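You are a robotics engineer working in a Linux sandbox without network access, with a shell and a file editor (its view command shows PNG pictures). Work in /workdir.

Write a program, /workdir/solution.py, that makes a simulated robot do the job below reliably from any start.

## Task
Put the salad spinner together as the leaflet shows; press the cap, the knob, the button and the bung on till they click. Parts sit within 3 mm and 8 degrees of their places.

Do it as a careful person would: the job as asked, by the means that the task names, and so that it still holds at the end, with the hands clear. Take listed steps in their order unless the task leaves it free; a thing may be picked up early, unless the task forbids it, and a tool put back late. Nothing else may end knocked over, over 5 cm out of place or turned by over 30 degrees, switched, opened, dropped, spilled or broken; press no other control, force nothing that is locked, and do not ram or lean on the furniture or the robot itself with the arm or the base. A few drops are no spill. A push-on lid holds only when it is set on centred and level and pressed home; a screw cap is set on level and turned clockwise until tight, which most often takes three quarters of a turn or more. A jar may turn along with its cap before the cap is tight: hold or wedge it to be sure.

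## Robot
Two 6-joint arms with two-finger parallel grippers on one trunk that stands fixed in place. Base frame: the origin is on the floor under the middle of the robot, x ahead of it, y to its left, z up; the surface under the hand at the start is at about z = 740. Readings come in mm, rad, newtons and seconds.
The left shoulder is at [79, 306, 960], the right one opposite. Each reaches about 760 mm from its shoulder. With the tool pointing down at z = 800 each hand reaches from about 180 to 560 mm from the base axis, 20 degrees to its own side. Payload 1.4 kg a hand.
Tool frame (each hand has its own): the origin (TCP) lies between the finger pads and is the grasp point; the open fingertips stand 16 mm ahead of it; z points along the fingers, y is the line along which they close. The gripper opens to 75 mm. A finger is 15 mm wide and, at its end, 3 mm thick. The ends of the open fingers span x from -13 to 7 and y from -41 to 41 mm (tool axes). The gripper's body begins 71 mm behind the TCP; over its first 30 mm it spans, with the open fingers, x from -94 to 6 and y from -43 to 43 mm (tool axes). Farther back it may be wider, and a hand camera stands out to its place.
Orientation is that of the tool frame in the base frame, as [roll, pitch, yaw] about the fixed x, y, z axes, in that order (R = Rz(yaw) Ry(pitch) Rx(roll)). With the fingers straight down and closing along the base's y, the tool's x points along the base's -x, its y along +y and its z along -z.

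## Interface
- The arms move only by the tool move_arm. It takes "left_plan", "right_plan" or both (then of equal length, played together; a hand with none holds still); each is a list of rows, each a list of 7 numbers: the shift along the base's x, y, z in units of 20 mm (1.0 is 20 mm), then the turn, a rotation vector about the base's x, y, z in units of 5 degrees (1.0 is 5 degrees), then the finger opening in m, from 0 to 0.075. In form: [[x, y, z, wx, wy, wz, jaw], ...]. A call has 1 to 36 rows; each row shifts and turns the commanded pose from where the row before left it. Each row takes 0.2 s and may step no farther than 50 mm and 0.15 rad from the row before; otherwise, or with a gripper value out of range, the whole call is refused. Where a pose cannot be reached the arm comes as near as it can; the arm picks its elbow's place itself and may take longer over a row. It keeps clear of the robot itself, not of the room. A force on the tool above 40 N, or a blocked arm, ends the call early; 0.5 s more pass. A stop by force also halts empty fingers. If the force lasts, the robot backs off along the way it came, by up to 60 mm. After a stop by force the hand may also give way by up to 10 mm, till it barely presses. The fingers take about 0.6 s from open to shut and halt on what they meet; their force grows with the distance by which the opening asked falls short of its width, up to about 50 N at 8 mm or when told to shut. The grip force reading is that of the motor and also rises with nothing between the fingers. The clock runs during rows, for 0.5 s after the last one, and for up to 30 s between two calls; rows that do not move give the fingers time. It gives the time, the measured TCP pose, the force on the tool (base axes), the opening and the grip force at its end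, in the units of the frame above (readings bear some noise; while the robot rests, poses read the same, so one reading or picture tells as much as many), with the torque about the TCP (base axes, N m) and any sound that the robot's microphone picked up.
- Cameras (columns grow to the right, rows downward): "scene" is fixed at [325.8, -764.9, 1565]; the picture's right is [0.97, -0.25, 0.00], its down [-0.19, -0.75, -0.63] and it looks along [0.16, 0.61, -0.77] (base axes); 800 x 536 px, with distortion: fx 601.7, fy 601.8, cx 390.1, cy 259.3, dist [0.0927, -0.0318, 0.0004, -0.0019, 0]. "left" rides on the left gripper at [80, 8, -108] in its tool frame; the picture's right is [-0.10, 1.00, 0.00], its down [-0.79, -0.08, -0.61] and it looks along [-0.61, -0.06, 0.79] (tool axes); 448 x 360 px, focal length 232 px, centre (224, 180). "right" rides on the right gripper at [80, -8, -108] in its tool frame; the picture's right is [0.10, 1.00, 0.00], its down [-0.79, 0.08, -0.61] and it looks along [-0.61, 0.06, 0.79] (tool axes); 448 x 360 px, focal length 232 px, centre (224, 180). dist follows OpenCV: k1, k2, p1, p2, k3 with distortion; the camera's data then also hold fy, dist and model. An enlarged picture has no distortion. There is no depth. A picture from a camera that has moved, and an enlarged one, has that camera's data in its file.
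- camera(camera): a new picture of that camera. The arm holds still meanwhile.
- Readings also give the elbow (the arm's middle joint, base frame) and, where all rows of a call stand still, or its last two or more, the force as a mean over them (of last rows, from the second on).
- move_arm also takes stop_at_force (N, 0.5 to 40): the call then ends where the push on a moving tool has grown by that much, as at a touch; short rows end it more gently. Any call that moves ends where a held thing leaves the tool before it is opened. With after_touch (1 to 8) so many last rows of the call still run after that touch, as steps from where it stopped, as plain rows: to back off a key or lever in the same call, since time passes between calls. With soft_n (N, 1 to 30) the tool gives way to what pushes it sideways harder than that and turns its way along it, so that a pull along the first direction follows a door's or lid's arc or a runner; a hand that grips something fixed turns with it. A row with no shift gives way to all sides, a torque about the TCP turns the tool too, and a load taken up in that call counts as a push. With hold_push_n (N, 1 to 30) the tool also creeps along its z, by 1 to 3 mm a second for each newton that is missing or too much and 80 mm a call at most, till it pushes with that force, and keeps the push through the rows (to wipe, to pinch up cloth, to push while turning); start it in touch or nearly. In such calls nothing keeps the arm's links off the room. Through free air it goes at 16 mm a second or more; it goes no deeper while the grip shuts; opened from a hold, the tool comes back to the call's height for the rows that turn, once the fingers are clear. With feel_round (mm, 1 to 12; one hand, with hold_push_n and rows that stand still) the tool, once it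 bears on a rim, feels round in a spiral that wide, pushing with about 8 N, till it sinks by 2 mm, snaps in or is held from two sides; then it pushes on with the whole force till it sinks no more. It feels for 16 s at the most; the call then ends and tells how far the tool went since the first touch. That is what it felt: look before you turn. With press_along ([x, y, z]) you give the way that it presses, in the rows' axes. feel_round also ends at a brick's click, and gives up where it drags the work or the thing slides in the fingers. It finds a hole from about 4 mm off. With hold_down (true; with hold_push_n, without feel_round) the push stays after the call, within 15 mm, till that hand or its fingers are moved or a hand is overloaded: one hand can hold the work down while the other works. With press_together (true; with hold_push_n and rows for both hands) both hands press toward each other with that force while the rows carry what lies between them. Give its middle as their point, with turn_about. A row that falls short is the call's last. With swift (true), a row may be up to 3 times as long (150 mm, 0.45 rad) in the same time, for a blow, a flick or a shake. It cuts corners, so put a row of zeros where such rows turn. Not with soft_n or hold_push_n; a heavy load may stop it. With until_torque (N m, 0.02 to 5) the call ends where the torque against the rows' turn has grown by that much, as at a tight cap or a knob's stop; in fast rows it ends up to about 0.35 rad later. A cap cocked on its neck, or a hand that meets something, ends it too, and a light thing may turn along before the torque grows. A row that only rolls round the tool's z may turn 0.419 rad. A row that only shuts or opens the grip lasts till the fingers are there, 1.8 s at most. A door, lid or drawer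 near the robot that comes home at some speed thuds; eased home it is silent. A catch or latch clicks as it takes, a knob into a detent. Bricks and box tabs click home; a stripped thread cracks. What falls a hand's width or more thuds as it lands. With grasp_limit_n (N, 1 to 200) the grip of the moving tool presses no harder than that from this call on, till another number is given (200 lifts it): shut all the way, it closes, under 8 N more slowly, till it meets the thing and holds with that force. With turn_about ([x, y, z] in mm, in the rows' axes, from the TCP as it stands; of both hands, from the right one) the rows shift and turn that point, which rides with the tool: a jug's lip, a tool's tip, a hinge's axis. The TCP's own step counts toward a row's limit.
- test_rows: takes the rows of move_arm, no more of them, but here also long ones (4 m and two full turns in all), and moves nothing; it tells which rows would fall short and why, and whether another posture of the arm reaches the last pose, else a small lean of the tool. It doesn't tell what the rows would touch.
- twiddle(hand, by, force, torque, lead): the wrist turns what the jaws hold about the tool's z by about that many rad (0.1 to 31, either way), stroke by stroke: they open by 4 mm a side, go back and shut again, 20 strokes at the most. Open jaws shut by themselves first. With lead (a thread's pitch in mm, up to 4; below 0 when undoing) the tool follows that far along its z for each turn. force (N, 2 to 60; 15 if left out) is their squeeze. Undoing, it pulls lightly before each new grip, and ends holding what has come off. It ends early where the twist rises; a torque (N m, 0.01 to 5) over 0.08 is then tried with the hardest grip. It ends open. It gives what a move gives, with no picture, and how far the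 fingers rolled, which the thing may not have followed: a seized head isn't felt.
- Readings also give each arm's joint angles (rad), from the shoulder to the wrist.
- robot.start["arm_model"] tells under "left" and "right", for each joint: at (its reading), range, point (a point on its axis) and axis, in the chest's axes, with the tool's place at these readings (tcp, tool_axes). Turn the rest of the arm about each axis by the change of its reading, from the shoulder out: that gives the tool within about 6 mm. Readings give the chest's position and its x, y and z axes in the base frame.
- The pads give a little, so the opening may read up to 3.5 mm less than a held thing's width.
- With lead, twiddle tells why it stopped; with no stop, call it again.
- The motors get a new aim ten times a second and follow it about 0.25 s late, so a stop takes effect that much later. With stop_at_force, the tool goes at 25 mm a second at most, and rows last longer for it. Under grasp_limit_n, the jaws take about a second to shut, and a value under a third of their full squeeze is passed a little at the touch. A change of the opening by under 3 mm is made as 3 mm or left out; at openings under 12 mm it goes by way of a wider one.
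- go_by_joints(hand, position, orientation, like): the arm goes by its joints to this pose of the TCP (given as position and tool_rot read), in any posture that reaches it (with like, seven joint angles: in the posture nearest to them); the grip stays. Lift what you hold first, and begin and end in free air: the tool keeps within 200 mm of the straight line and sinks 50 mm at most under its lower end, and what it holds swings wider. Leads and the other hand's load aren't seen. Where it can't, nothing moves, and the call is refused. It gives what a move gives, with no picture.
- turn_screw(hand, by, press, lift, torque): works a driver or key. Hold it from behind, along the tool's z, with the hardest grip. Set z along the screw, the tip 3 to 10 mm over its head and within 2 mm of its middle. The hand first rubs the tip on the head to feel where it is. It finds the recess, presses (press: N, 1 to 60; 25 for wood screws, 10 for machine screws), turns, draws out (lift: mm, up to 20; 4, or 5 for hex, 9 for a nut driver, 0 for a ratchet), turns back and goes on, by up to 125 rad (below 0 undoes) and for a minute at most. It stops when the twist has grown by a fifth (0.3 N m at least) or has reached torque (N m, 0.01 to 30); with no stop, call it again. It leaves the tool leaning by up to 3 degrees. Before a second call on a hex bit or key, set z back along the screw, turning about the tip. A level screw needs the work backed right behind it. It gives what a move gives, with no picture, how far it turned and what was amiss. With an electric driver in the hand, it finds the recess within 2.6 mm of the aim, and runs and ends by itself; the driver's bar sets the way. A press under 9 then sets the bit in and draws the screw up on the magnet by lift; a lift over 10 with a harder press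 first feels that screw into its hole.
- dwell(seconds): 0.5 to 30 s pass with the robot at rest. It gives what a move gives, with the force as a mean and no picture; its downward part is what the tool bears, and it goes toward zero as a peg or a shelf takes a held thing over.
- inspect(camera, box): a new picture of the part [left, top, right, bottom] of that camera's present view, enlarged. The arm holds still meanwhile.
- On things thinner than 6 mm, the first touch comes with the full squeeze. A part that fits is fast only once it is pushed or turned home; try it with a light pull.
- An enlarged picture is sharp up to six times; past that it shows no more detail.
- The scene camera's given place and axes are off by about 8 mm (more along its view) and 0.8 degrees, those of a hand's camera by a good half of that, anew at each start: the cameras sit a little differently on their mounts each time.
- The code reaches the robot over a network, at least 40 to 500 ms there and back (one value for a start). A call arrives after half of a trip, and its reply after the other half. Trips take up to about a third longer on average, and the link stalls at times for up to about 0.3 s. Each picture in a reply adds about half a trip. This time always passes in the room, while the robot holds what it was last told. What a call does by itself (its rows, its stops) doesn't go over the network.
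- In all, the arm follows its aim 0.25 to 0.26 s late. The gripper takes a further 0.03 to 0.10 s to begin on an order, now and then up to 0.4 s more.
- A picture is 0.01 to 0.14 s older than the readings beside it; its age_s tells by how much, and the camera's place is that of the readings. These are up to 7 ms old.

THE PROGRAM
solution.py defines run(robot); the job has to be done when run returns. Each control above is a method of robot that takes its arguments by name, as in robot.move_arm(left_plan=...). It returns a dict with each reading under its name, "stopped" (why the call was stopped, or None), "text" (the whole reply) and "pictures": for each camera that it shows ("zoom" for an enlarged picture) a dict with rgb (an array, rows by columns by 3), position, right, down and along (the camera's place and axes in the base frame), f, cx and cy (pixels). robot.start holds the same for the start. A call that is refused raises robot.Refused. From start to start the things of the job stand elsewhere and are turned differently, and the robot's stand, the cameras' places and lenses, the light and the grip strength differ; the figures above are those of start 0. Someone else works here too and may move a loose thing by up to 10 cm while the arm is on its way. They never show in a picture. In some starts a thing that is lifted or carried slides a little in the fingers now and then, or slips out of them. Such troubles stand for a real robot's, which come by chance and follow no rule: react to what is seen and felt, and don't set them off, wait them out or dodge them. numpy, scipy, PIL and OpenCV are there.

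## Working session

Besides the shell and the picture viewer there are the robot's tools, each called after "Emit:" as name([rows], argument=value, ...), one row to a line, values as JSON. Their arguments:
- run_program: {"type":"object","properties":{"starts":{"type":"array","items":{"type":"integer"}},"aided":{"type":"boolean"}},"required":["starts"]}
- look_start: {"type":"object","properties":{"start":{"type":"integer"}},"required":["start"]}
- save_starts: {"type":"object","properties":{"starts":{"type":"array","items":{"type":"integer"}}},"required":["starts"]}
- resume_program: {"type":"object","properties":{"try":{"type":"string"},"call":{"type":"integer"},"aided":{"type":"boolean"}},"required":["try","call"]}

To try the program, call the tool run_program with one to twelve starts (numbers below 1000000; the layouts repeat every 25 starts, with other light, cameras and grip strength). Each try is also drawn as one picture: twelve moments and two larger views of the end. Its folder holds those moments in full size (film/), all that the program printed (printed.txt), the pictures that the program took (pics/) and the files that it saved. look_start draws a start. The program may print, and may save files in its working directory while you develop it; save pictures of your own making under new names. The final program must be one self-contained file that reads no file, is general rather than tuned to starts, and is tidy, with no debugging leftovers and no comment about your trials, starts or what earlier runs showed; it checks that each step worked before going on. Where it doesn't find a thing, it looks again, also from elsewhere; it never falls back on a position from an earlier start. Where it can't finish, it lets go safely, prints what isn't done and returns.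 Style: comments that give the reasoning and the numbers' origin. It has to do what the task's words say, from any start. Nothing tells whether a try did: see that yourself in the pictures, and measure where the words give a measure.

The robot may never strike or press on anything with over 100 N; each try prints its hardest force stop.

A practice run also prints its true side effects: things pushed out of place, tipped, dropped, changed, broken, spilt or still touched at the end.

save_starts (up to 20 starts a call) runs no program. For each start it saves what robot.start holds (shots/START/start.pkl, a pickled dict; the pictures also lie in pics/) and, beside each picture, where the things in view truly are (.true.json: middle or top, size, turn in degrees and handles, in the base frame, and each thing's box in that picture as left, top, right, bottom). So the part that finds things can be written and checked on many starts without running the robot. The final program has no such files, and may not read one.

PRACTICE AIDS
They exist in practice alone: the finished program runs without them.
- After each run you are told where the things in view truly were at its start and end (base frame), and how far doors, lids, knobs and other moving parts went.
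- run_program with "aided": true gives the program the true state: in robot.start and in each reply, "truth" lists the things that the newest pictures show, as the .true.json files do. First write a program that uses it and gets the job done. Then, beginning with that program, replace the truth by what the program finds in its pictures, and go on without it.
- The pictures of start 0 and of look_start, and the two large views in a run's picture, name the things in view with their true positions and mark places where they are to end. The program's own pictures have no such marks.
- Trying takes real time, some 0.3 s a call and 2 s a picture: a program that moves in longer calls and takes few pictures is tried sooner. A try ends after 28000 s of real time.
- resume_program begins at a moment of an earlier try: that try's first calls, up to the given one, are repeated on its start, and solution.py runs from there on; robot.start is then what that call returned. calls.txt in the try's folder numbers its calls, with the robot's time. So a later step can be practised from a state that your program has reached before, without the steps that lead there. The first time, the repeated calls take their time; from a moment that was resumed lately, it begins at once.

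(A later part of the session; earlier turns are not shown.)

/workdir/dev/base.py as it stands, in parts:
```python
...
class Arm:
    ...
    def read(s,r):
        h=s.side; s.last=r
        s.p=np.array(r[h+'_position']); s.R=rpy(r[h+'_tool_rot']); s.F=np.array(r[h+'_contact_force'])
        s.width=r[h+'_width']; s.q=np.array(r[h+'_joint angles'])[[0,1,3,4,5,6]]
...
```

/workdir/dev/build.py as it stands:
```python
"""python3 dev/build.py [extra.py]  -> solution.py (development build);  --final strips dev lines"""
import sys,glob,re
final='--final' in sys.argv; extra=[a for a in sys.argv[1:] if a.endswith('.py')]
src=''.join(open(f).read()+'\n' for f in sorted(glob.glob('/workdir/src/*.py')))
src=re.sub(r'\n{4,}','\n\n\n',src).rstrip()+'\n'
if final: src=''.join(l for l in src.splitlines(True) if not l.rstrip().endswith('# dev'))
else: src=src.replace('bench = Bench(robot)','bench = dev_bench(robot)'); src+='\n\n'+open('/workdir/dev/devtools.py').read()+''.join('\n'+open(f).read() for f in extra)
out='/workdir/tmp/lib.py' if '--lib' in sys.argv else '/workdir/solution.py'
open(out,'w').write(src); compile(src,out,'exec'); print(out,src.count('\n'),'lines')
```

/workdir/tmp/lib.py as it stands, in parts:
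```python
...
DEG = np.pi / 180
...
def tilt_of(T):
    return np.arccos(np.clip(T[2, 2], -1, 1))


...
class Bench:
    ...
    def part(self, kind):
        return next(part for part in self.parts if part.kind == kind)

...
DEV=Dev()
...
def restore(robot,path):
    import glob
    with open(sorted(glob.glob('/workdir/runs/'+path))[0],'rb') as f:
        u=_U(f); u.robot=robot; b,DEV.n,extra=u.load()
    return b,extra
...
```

View /workdir/tmp/m.png

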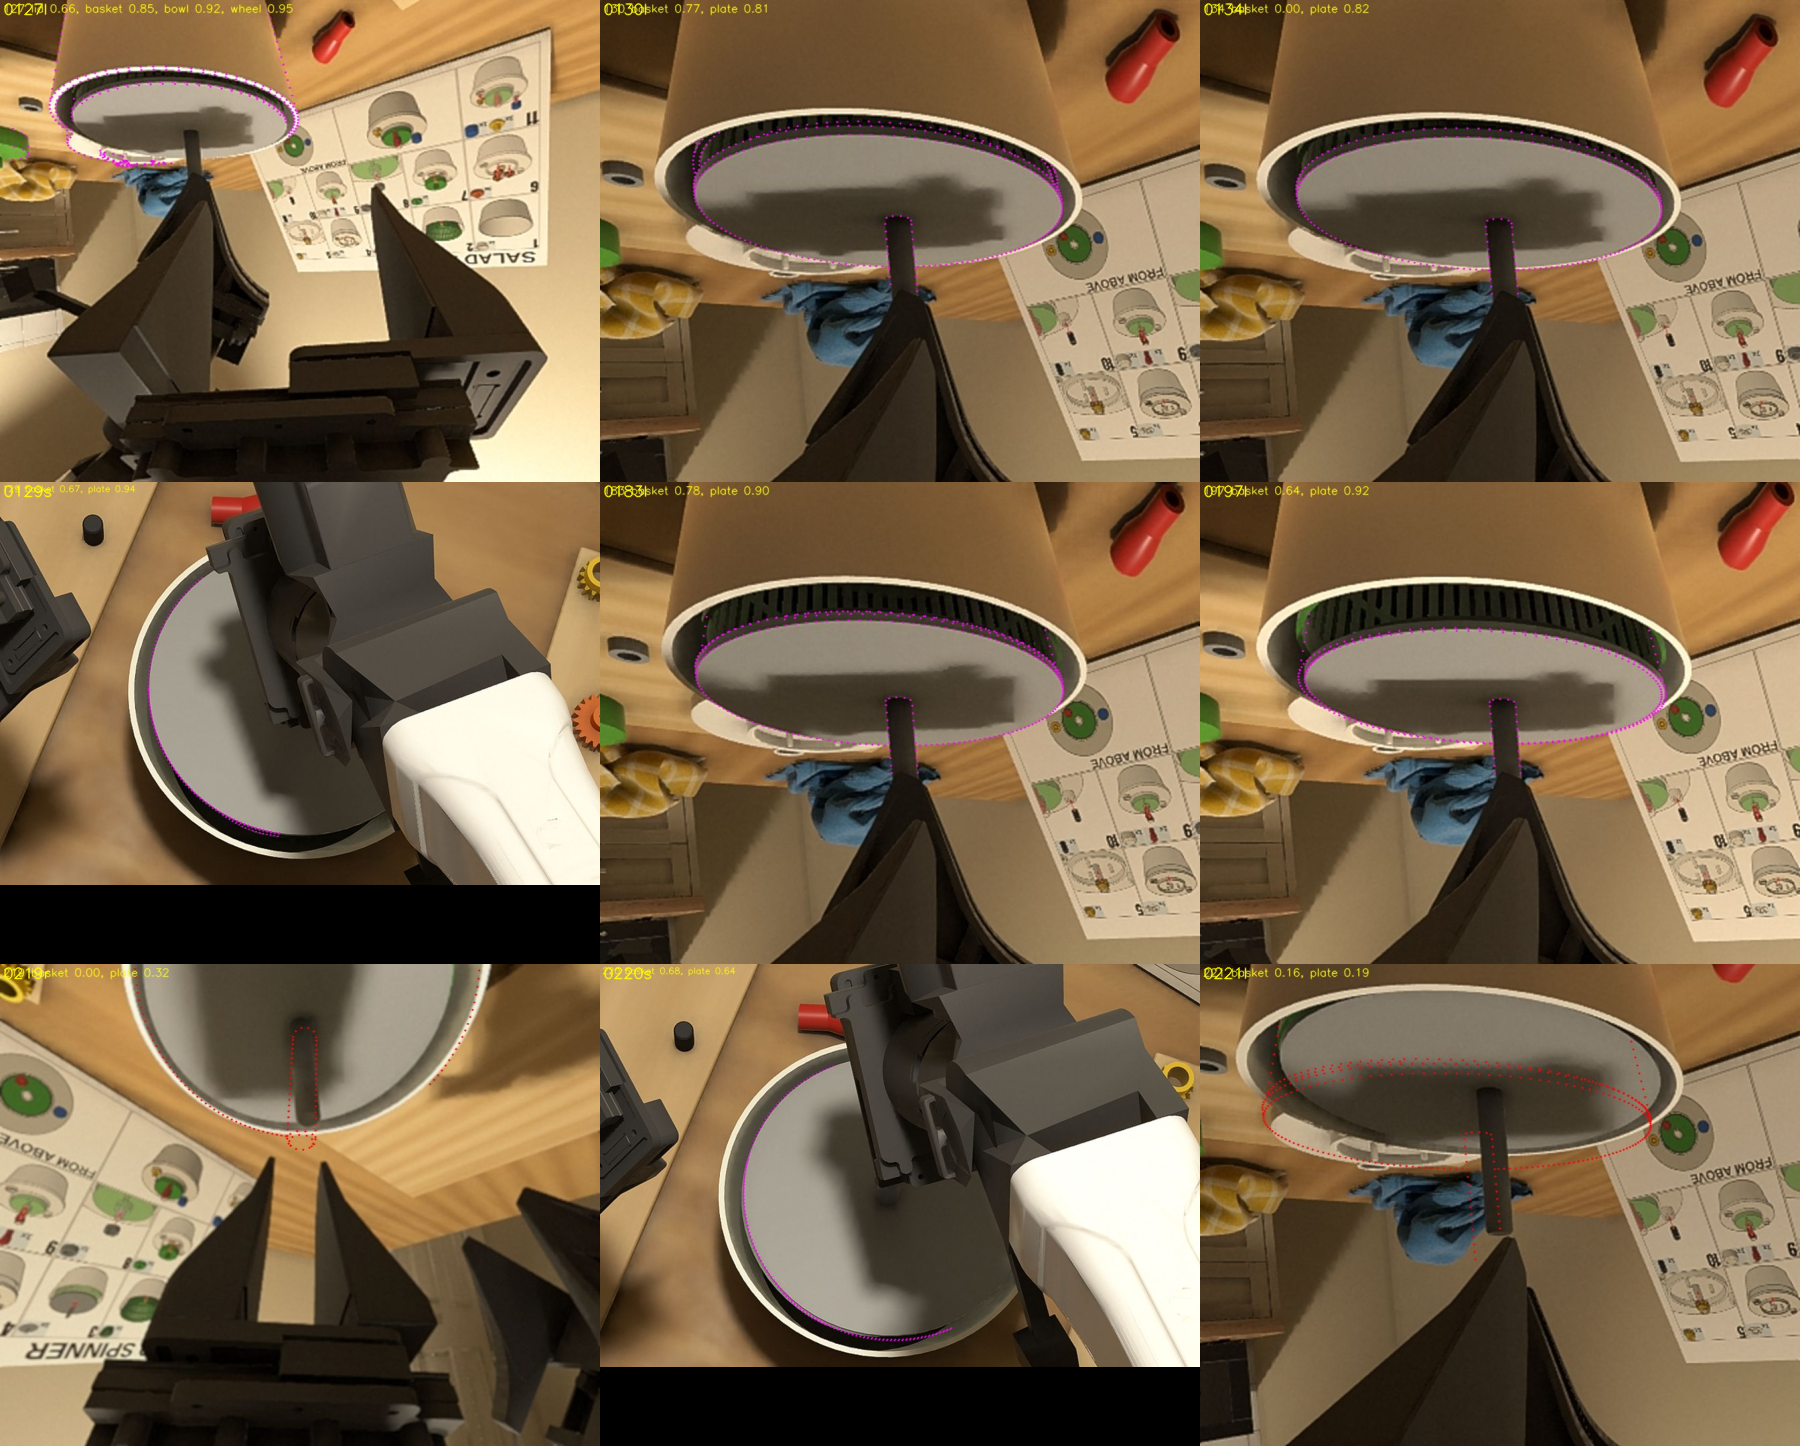

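```bash
cd /workdir && python3 dev/build.py --lib >/dev/null && cat > tmp/t.py <<'E'
exec(open('/workdir/tmp/lib.py').read()); DEV.quiet=True
import glob
for run in sys.argv[1:]:
  for f in sorted(glob.glob(f'/workdir/runs/{run}/ck/*.pkl')):
    if 'on_' in f and 'on_plate' not in f and 'on_lid' not in f: continue
    b,_=restore(object(),f[len('/workdir/runs/'):])
    print(f.split('/')[-1][:-4].ljust(14),*[f"{k}{b.part(k).local[:3,3].round(1)}t{tilt_of(b.part(k).local)/DEG:.1f}" for k in ('bowl','basket','plate','lid') if b.part(k).parent or k=='bowl'])
E
OMP_NUM_THREADS=1 timeout 300 python3 tmp/t.py 032_start127 032_start130 | sed -E 's/ +/ /g'; cat src/40_fitting.py
```

```text
0055_basket bowl[395.9 -10.3 740.2]t0.1
0055_room bowl[395.9 -10.3 740.2]t0.1
0098_plate bowl[395.2 -10.7 740.3]t0.1 basket[ 0. 0. 12.]t0.0
0139_on_plate bowl[394.7 -11.4 740.5]t0.2 basket[-0. 0.7 16.8]t1.3 plate[27.7 -0. 52.6]t150.0
0216_on_plate bowl[398.7 -7.7 741. ]t0.4 basket[-0.7 0.1 33.1]t3.7 plate[23.7 -0.2 54.2]t155.0
0221_lid bowl[391.8 -6.3 740.8]t0.6 basket[-1. 0. 31.]t5.1 plate[ 0. 0. 73.]t0.0
0374_on_lid bowl[393.9 -11.7 741.1]t0.3 basket[-5.8 2.4 32.4]t7.0 plate[-0.5 -1.3 74.8]t1.7 lid[ 1.7 50.4 29.1]t170.1
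0578_on_lid bowl[394. -11.3 740.6]t0.1 basket[-6.6 5.2 32.2]t2.9 plate[-1.1 1. 74.6]t4.2 lid[ 1.4 50.4 29.7]t169.9
0583_sun bowl[394.3 -11.3 740.7]t0.2 basket[-6.5 5.2 32.1]t2.9 plate[-1.1 1. 74.5]t4.2 lid[ 0. 0. 92.5]t0.0
0834_planet bowl[395.5 -9.6 741.5]t0.3 basket[-7.9 0.5 36.9]t8.1 plate[ 0.4 14. 52.2]t8.1 lid[ 0.3 0.2 92.2]t0.1
0877_planet bowl[395.2 -9.8 741.7]t0.3 basket[-8. 1.2 37.4]t7.7 plate[ 0.3 14.1 50.8]t7.8 lid[ 0.3 0.2 92.3]t0.1
0918_planet bowl[394.6 -9.5 741.5]t0.4 basket[-8. 1.2 37.3]t7.6 plate[ 0.1 14. 50.6]t7.7 lid[ 0.3 0. 92.5]t0.1
0978_wheel bowl[394.5 -9.5 741.5]t0.4 basket[-8. 1.2 37.3]t7.6 plate[ 0.1 14. 50.6]t7.7 lid[ 0.3 0. 92.9]t0.1
1029_collar bowl[394.9 -9.6 740.4]t0.4 basket[-7.8 1.2 36.1]t7.6 plate[-1. 14.5 47.5]t7.5 lid[ 0.2 0. 93. ]t0.1
1078_cap bowl[395. -9.5 740.1]t0.3 basket[-7.9 1. 36.1]t7.6 plate[-0.7 14.3 48.1]t7.5 lid[ 0.2 0. 92.9]t0.1
1132_knob bowl[395.1 -10.8 740.3]t0.3 basket[-7.8 1. 35.6]t7.4 plate[-1.6 14.2 47.6]t7.6 lid[ 0.1 0.1 92.9]t0.1
1225_plunger bowl[394.9 -10.4 741.5]t0.4 basket[-7.9 1.5 38.2]t6.3 plate[-1.1 12.6 45. ]t6.5 lid[ 0. 0.7 92.1]t0.1
1274_button bowl[394.1 -11.9 741.9]t0.7 basket[-7.9 2.2 37.8]t6.4 plate[-1.3 12.6 44.9]t6.4 lid[ 0. 1.5 92. ]t0.4
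1337_bung bowl[393.5 -11.1 742.2]t0.8 basket[-7.8 2.1 37.5]t6.5 plate[-1.3 12.7 44.7]t6.4 lid[ 0.2 1.4 91.5]t0.4
1396_end bowl[393.7 -11.5 742.2]t0.7 basket[-8.8 3. 35.2]t8.8 plate[-1.3 13.9 45.5]t7.4 lid[ 0.5 1.3 92.3]t0.2
0108_room bowl[508.4 40.8 740.2]t0.3
0129_basket bowl[409.8 32.1 740. ]t0.1
0169_plate bowl[411. 32.5 740.1]t0.1 basket[ 0. 0. 12.]t0.0
0204_on_plate bowl[410.6 32.6 739.5]t0.4 basket[-0.5 -0.3 12.8]t0.4 plate[17.4 -0.1 56. ]t160.0
0210_lid bowl[411.1 32.4 739.5]t0.4 basket[-0.4 -0.3 12.9]t0.4 plate[ 0. 0. 73.]t0.0
0317_on_lid bowl[411.2 32.4 739.8]t0.3 basket[ 0. 0.1 13. ]t0.3 plate[ 0.3 0.3 73. ]t0.3 lid[ 7.4 -50.4 27.5]t155.2
0341_sun bowl[411.2 32.6 739.9]t0.2 basket[ 0. 0.1 13. ]t0.3 plate[ 0.3 0.3 73. ]t0.3 lid[ 0. 0. 92.5]t0.0
0392_planet bowl[411.4 32.3 740.7]t0.2 basket[ 0. 0.1 12.7]t0.5 plate[-0. 0.3 71.7]t0.3 lid[ 0.1 0.2 92.7]t0.3
0435_planet bowl[410.7 31.6 741. ]t0.2 basket[ 0. 0.1 12.7]t0.5 plate[-0. 0.3 71.8]t0.3 lid[ 0.1 0.1 92.8]t0.3
0514_planet bowl[409.3 32.3 740.9]t0.3 basket[ 0.1 0.1 12.8]t0.4 plate[ 0.1 0.3 71.9]t0.3 lid[ 0.1 0.1 93.1]t0.1
0557_wheel bowl[409.9 32.3 740.8]t0.1 basket[ 0.1 0.1 12.8]t0.4 plate[ 0. 0.3 72. ]t0.3 lid[-0.3 0.3 93.8]t0.2
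0607_collar bowl[411.9 32.1 740.7]t0.3 basket[-0.1 0. 12.9]t0.2 plate[-0.9 0.2 72.1]t0.2 lid[-0.6 0.6 93.5]t0.3
0653_cap bowl[411.9 32.2 740.7]t0.3 basket[-0.1 0. 12.9]t0.1 plate[-1. 0.6 72.1]t0.2 lid[-0.6 0.6 93.5]t0.3
0732_knob bowl[411.9 32.3 740.6]t0.2 basket[-0.1 -0. 12.6]t0.0 plate[-0.7 0.4 74.9]t0.6 lid[-0.5 0.8 93.7]t0.2
0875_plunger bowl[411.6 32.4 741.3]t0.3 basket[ 0.1 0. 11.9]t0.4 plate[ 0.6 0.5 73.8]t0.2 lid[ 0.4 0.7 93.1]t0.1
0966_button bowl[411.4 32.8 741.4]t0.4 basket[ 0.1 0. 11.8]t0.4 plate[ 0.7 0.3 73.6]t0.2 lid[ 0.4 0.5 92.9]t0.2
1030_bung bowl[410.5 33. 741.4]t0.4 basket[ 0.1 0.1 11.8]t0.4 plate[ 0.8 0.3 73.5]t0.3 lid[ 0.5 0.6 92.9]t0.2
1081_end bowl[408.9 31.2 741.4]t0.2 basket[ 0.1 0.1 11.8]t0.4 plate[ 0.8 0.3 73.6]t0.3 lid[ 0.5 0.5 94.4]t1.1

# ======================================================================================
# Laying a shape's edges on those of a picture
# ======================================================================================

FAINT = 0.02  # an edge of this contrast (in log brightness) is as likely grain as not
# In logarithms an edge is as strong in the shade as in the light; DARK is added first, to keep
# the grain of the darks down. TONES turns red, green and blue into brightness and two hues.
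DARK, TONES = 25, np.float32([[1 / 3, 1.5, 0], [1 / 3, -1.5, 1], [1 / 3, 0, -1]])


class View:
    """A picture, free of distortion, with the camera that took it."""

    def __init__(self, camera, picture):
        self.camera, self.rgb, self.f = camera, picture["rgb"], picture["f"]
        self.centre = np.array([picture["cx"], picture["cy"]]) - 0.5  # pixel middles are whole
        self.extent = np.array(self.rgb.shape[1::-1])
        if "dist" in picture:
            K = np.array([[self.f, 0, self.centre[0]], [0, self.f, self.centre[1]], [0, 0, 1]])
            lens = K * [[1, 1, 1], [1, picture["fy"] / self.f, 1], [1, 1, 1]]
            self.rgb = cv2.undistort(self.rgb, lens, np.array(picture["dist"], float), None, K)
        self.blurs = {}

    def pixels(self, points):
        return points[..., :2] / points[..., 2:] * self.f + self.centre

    def shows(self, points, border=3):
        u = self.pixels(points)
        return (points[..., 2] > 20) & np.all((u > border) & (u < self.extent - 1 - border), axis=-1)

    def blurred(self, sigma):
        sigma = round(sigma, 1)
        if sigma not in self.blurs:
            self.blurs[sigma] = cv2.GaussianBlur(self.rgb.astype(np.float32) + DARK, (0, 0), sigma)
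        return self.blurs[sigma]

    def contrast(self):
        image = np.log(self.blurred(1.5)) @ TONES
        slope = np.hypot(*(norm(cv2.Sobel(image, -1, i, 1 - i)) / 8 for i in (0, 1)))
        return slope / (slope + FAINT)

    def nearest_edges(self, u, normals, reach):
        """For each pixel, how far along its normal the likeliest edge lies, and how sure it is."""
        sigma = max(0.7, reach / 5)
        steps = np.arange(-1.5 * sigma - reach, reach + 1.6 * sigma, 0.7 * sigma)
        steps -= steps.mean()
        along = normals[:, ::-1] * [1, -1] * 1.5 * sigma
        at = np.float32((u + along * [[[-1]], [[0]], [[1]]]).reshape(-1, 1, 2)
                        + np.tile(normals, (3, 1))[:, None] * steps[:, None])
        cut = cv2.remap(self.blurred(sigma), at[..., 0], at[..., 1], cv2.INTER_CUBIC,
                        borderMode=cv2.BORDER_REPLICATE).reshape(3, len(u), -1, 3).mean(0)
        rise = (cut[:, 2:] - cut[:, :-2]) / 1.4
        # The edge's place comes from plain differences: logarithms would shift it into the darker side.
        slope, strength = norm(rise / cut.mean(1, keepdims=True) @ TONES), norm(rise / cut[:, 1:-1] @ TONES)[:, 1:-1]
        before, here, after = slope[:, :-2], slope[:, 1:-1], slope[:, 2:]
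        sure = strength ** 2 / (strength ** 2 + FAINT ** 2) * ((here >= before) & (here > after))
        best = (np.sqrt(strength) * sure * np.exp(-0.5 * (steps[2:-2] / (0.6 * reach)) ** 2)).argmax(1)
        before, here, after, sure = (a[np.arange(len(u)), best] for a in (before, here, after, sure))
        between = (before - after) / np.minimum(before - 2 * here + after, -1e-9)
        return steps[2:-2][best] + 0.35 * sigma * np.clip(between, -1, 1), sure

    @functools.lru_cache(2)
    def grain(self, sigma):
        """Which way the edges run at this blur: the cosine and sine of twice their normal's angle,
        fading where they are faint. The two maps are smaller than the picture by the scale given last."""
        scale = max(1.0, sigma / 1.3)
        image = cv2.resize(self.blurred(sigma), None, fx=1 / scale, fy=1 / scale, interpolation=cv2.INTER_LINEAR)
        image = np.log(image) @ TONES
        gx, gy = (cv2.Sobel(image, -1, i, 1 - i, scale=sigma / scale / 8) for i in (1, 0))
        xx, xy, yy = (gx * gx).sum(2), (gx * gy).sum(2), (gy * gy).sum(2)
        return (xx - yy) / (xx + yy + FAINT ** 2), 2 * xy / (xx + yy + FAINT ** 2), scale

    def agreement(self, u, normals, sigma):
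        """How well each row of pixels lies on edges with these normals, from -1 to 1."""
        *maps, scale = self.grain(sigma)
        at = np.float32((u + 0.5) / scale - 0.5)
        straight, slanted = (cv2.remap(image, at[..., 0], at[..., 1], cv2.INTER_LINEAR) for image in maps)
        a, b = normals.T
        return (straight * (a * a - b * b) + slanted * 2 * a * b).mean(-1)

    def best_shifts(self, u, normals, cov, sigma, count):
        """The shifts that lay most of these pixels on edges that run their way."""
        *maps, scale = self.grain(sigma)
        r = int(min(3.5 * np.sqrt(np.diag(cov).max()) / scale + 2, 60))
        straight, slanted = (np.pad(image, r + 1) for image in maps)
        score = np.zeros((2 * r + 1, 2 * r + 1), np.float32)
        for (x, y), (a, b) in zip(np.round((u + 0.5) / scale + 0.5).astype(int), normals):
            window = np.s_[y:y + 2 * r + 1, x:x + 2 * r + 1]
            score += (a * a - b * b) * straight[window] + 2 * a * b * slanted[window]
        shifts = np.moveaxis(np.mgrid[-r:r + 1, -r:r + 1][::-1], 0, -1) * scale
        score = score / len(u) - 0.012 * (shifts @ inverse(cov + np.eye(2) * scale ** 2) * shifts).sum(-1)
        peaks = (score == cv2.dilate(score, np.ones((3, 3)))) & (score > score.max() - 0.15)
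        return shifts[peaks][np.argsort(-score[peaks])[:count]]


def nothing_hidden(points):
    return np.zeros(len(points), bool)


class Fit:
    """The pose of a shape in one view, from a guess M (in the camera's frame) with covariance cov.

    hidden(points) tells which points other things cover. `match` is the share of the
    shape's edges that were found, `count` how many were looked for; `info` and `pull` are
    the measurement of the step from M."""

    def __init__(self, view, shape, M, cov, hidden, starts=3, thorough=False):
        self.view, self.shape, self.guess, self.hidden = view, shape, M, hidden
        self.depth = max(norm(put(M, shape.middle)), 50)
        self.px = view.f / self.depth  # pixels to the mm
        self.fine = max(2.0, 0.5 * self.px)  # the shapes are good to some tenths of a mm
        self.cov = cov + np.diag(spread(0.1, 0.05) ** 2)
        self.match, self.merit, self.count, self.surprise, self.pose = 0.0, -np.inf, 0, 0.0, M
        u, normals, motion, _ = self.sample(M, 5)
        if len(u) < 8:
            return
        # Of the doubt, a mere shift is searched for, and the rest sets how far to feel.
        shift = motion.mean(0)
        shift_cov = shift @ self.cov @ shift.T
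        gain = self.cov @ shift.T @ inverse(shift_cov)
        across = np.einsum("ni,nij->nj", normals, motion)
        rest = np.sqrt(np.mean((across @ (self.cov - gain @ shift @ self.cov) * across).sum(1)))
        reach = np.clip(2.5 * rest, 1.5 * self.fine, 24)
        shifts = [np.zeros(2)]
        if np.sqrt(np.trace(shift_cov)) > 0.6 * self.fine:
            u, normals, _, _ = self.sample(M, max(4, reach))
            if len(u) >= 8:
                shifts = view.best_shifts(u, normals, shift_cov, max(1, reach / 4), starts)
        for start in shifts:
            self.refine(gain @ start, reach)
        if thorough and self.match < 0.75:
            for step in self.swarm(np.sqrt(np.mean((across @ self.cov * across).sum(1)))):
                self.refine(step, min(reach, 2.5 * self.fine))

    @property
    def good(self):
        # A shape laid on mere wood grain and shadows finds a third of its edges at the most.
        return self.match > 0.5 and self.count >= 14 and self.surprise < 25

    @property
    def length(self):
        """How many mm of edges were looked for."""
        return self.count * max(4, self.fine) / self.px

    def swarm(self, width):
        """A few steps that lay the shape on edges, bred from many drawn at random from the doubt,
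        which spreads the edges by `width` pixels. This finds what a turn or a change of distance
        has put out of the reach of refine()."""
        M, random = self.guess, np.random.default_rng(0)
        points, normals = self.visible(M, 4)[0], self.sample(M, 4)[1]
        points, normals = points[::len(points) // 120 + 1] - M[:3, 3], normals[::len(points) // 120 + 1]
        root, trials = np.linalg.cholesky(self.cov), np.zeros((1, 6))
        for scatter in 1.3, 0.4, 0.2, 0.1, 0.05:
            trials = np.repeat(trials, 1600 // len(trials), 0) + scatter * random.normal(size=(1600, 6))
            steps = trials @ root.T
            moved = points @ Rotation.from_rotvec(steps[:, 3:]).as_matrix().mT + (M[:3, 3] + steps[:, :3])[:, None]
            u = self.view.pixels(moved)
            score = self.view.agreement(u, normals, np.clip(0.3 * scatter * width, 1, 6)) - 0.004 * norm(trials) ** 2
            best = []  # the likeliest, but no two alike
            for i in np.argsort(-score)[:300]:
                apart = np.abs(((u[best] - u[i]) * normals).sum(-1)).mean(-1)
                if len(best) < 40 and np.all(apart > max(0.25 * scatter * width, 0.7 * self.fine)):
                    best.append(i)
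            trials = trials[np.resize(best, 40)]
        return steps[best[:4]]

    def visible(self, M, gap):
        """The shape's edges as the view shows them at M, in the camera's frame."""
        points, tangents, outward = self.shape.edges(inverse(M)[:3, 3], gap / self.px)
        points = put(M, points)
        keep = self.view.shows(points)
        if keep.any():
            keep[keep] = ~self.hidden(points[keep])
        return points[keep], tangents[keep] @ M[:3, :3].T, outward[keep] @ M[:3, :3].T

    def sample(self, M, gap):
        """Pixels on the shape's edges, their normals, their motion with a step of M, and
        whether the normal points out of (1) or into (-1) an outline."""
        points, tangents, outward = self.visible(M, gap)
        slide = np.concatenate([np.tile(np.eye(2), (len(points), 1, 1)),
                                -points[:, :2, None] / points[:, 2:, None]], 2) * self.view.f / points[:, 2:, None]
        normals = unit(np.einsum("nij,nj->ni", slide, tangents))[:, ::-1] * [1, -1]
        motion = np.concatenate([slide, np.cross((points - M[:3, 3])[:, None], slide)], 2)
        return self.view.pixels(points), normals, motion, np.sign(np.einsum("ni,nij,nj->n", normals, slide, outward))

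    def refine(self, step, reach):
        # A seventh unknown takes up the blur and glare that swell an outline, by half a pixel or so.
        x, prior = np.r_[step, 0], np.diag(np.full(7, 1 / 0.55 ** 2))
        prior[:6, :6] = inverse(self.cov)
        rounds = int(np.ceil(np.log(reach / self.fine) / np.log(1.5))) + 1
        for reach in [*np.geomspace(reach, self.fine, rounds), self.fine]:
            u, normals, motion, outward = self.sample(nudged(self.guess, x[:6]), max(4, reach))
            if len(u) < 8:
                return
            J = np.c_[np.einsum("ni,nij->nj", normals, motion), outward]
            found, sure = self.view.nearest_edges(u, normals, reach)
            value = found + J[:, :6] @ x[:6]
            # Neighbouring points share their errors, so they count as 40 at the most.
            worth = sure * min(0.5, 40 / len(u)) / (reach / 5) ** 2
            for _ in range(4):
                miss = (value - J @ x) / (reach / 3)
                weight = worth / (1 + miss ** 2) ** 2
                info, pull = J.T @ (J * weight[:, None]), J.T @ (weight * value)
                x = np.linalg.solve(info + prior, pull)
        match = np.mean(sure / (1 + miss ** 4))
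        merit = match - 0.01 * x @ prior @ x
        if merit > self.merit:
            self.match, self.merit, self.count, self.pose = match, merit, len(u), nudged(self.guess, x[:6])
            swell = info[:6, 6] / (info[6, 6] + prior[6, 6])
            info, pull = info[:6, :6] - np.outer(swell, info[6, :6]), pull[:6] - swell * pull[6]
            # No picture is trusted beyond the shape's own errors and a fifth of a pixel.
            side, line = 0.07 + 0.2 / self.px, unit(put(self.guess, self.shape.middle))
            floor = np.diag(np.r_[[side] * 3, [2 * side / self.shape.size] * 3] ** 2)
            floor[:3, :3] += np.outer(line, line) * (0.5 * side * self.depth / self.shape.size) ** 2
            soften = inverse(np.eye(6) + info @ floor)
            self.info, self.pull = soften @ info, soften @ pull
            step = np.linalg.solve(self.info + prior[:6, :6], self.pull)
            self.surprise = step @ prior[:6, :6] @ step
```

```bash
cd /workdir && sed -n '/^def check_work/,$p' src/75_searching.py; sed -n '/^SHAPES/,/^}/p' src/20_shapes.py
```

```text
def check_work(bench, cameras):
    """Makes sure of where the bowl is, with all that is on it: someone may have moved it.
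    Tells whether it has been seen."""
    bowl = bench.part("bowl")
    work = [part for part in bench.parts if part.shape.large and part.rides_on(bowl)][::-1]
    views = []
    for camera in cameras:
        views.append(bench.shoot(camera))
        if sum(bench.measure(views[-1], part) for part in work):
            return True
    DEV.note("WORK MOVED?")  # dev
    for view in views:
        before = bench.belief.cov.copy()
        bowl.doubt(spread((40, 40, 0.2), (0.2, 0.2, 20)))
        fit = max((bench.fit(view, part) for part in work), key=lambda fit: fit.match * fit.good)
        if fit.good and fit.match > 0.6:
            bench.belief.learn(fit.J, fit.info, fit.pull)
            for part in work[::-1]:
                if part.kind in LEAFLET_YAW:
                    part.local = inverse(part.parent.pose) @ best_spins(view, part.shape, part.pose)[0]
                    part.doubt(spread(0, (0, 0, 5)))
                bench.measure(view, part)
            return True
        bench.belief.cov = before
    return False


def review(bench, parts=()):
    """Measures the lid and these parts on it afresh, from above and from low down; gives what was seen."""
    bowl, lid, cameras = bench.part("bowl"), bench.part("lid"), [bench.scene]
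    for arm in bench.nearest_arms(lid.middle):
        bench.park(bench.other(arm))
        if bench.bring_camera(arm, put(lid.pose, lid.shape.cloud[::40]), 30 * DEG, lid):
            cameras.append(arm.camera)
            break
    check_work(bench, cameras)
    lid.doubt(spread(2, (1.5, 1.5, 1)))
    return bench.look_at(cameras, [lid, bowl, *parts], lid.middle, 110)
SHAPES = {
    "bowl": lathe((0, 0), (66, 0), (72, 5), (90, 100), (87, 100), (68.5, 5), (3.5, 5), (3.5, 30), (0, 30)),
    "basket": lathe((4.5, 0), (62, 0), (78, 78), (76, 78), (60.7, 4), (9, 4), (9, 20),
                    (4.5, 20), (4.5, 0)),
    "plate": lathe((0, 0), (72, 0), (72, 5.3), (79, 5.3), (79, 8.3), (5.95, 8.3), (5.95, 73.1), (5, 74.3), (0, 74.3)),
    "lid": Turned((0, 0, [(6.7, 8), (92, 8), (92, 0), (95, 0), (95, 11), (53, 11), (53, 23),
                          (49, 23), (48, 22), (48, 11), (6.7, 11), (6.7, 8)]),
                  socket(BRAKE_X, 11, 6.4, 11, 25), socket(BUNG_X, 14.5, 10.8, 11, 19),
                  *[pin(x, y, 3, 11, 27) for x, y in PLANET_PINS]),
    "sun": lathe((6.5, 0), (11.8, 0), (11.8, 10), (9.4, 10), (9.4, 19), (6.5, 19), (6.5, 0), teeth=11.8),
    "planet": lathe((3.5, 0), (16.4, 0), (16.4, 10), (7, 10), (7, 19), (3.5, 19), (3.5, 0), teeth=16.4),
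    "wheel": Turned((0, 0, [(6.7, 0), (47, 0), (47, 25), (12, 25), (12, 37), (6.7, 37), (6.7, 0)]),
                    pin(CRANK_X, 0, 4, 25, 41)),
    "collar": lathe((6.5, 0), (11, 0), (11, 9), (6.5, 9), (6.5, 0)),
    "knob": lathe((0, 17), (4.3, 17), (4.3, 0), (7.8, 0), (7.8, 17.7), (11.4, 30), (11.4, 44), (6.9, 49), (0, 49)),
    "cap": lathe((0, 9), (6.4, 9), (6.4, 0), (12, 0), *dome(12, 12)),
    "plunger": lathe((0, 0), (5, 0), (6, 1), (6, 22.4), (5, 23.4), (0, 23.4)),
    "button": lathe((0, 17), (11.4, 17), (11.4, 0), (15, 0), *dome(15, 20)),
    "bung": lathe((0, 0), (9.3, 0), (10.5, 1.2), (10.5, 6), (14.5, 6), (14.5, 9), (6.5, 9), (6.5, 22),
                  (5.5, 23), (0, 23)),
}
```

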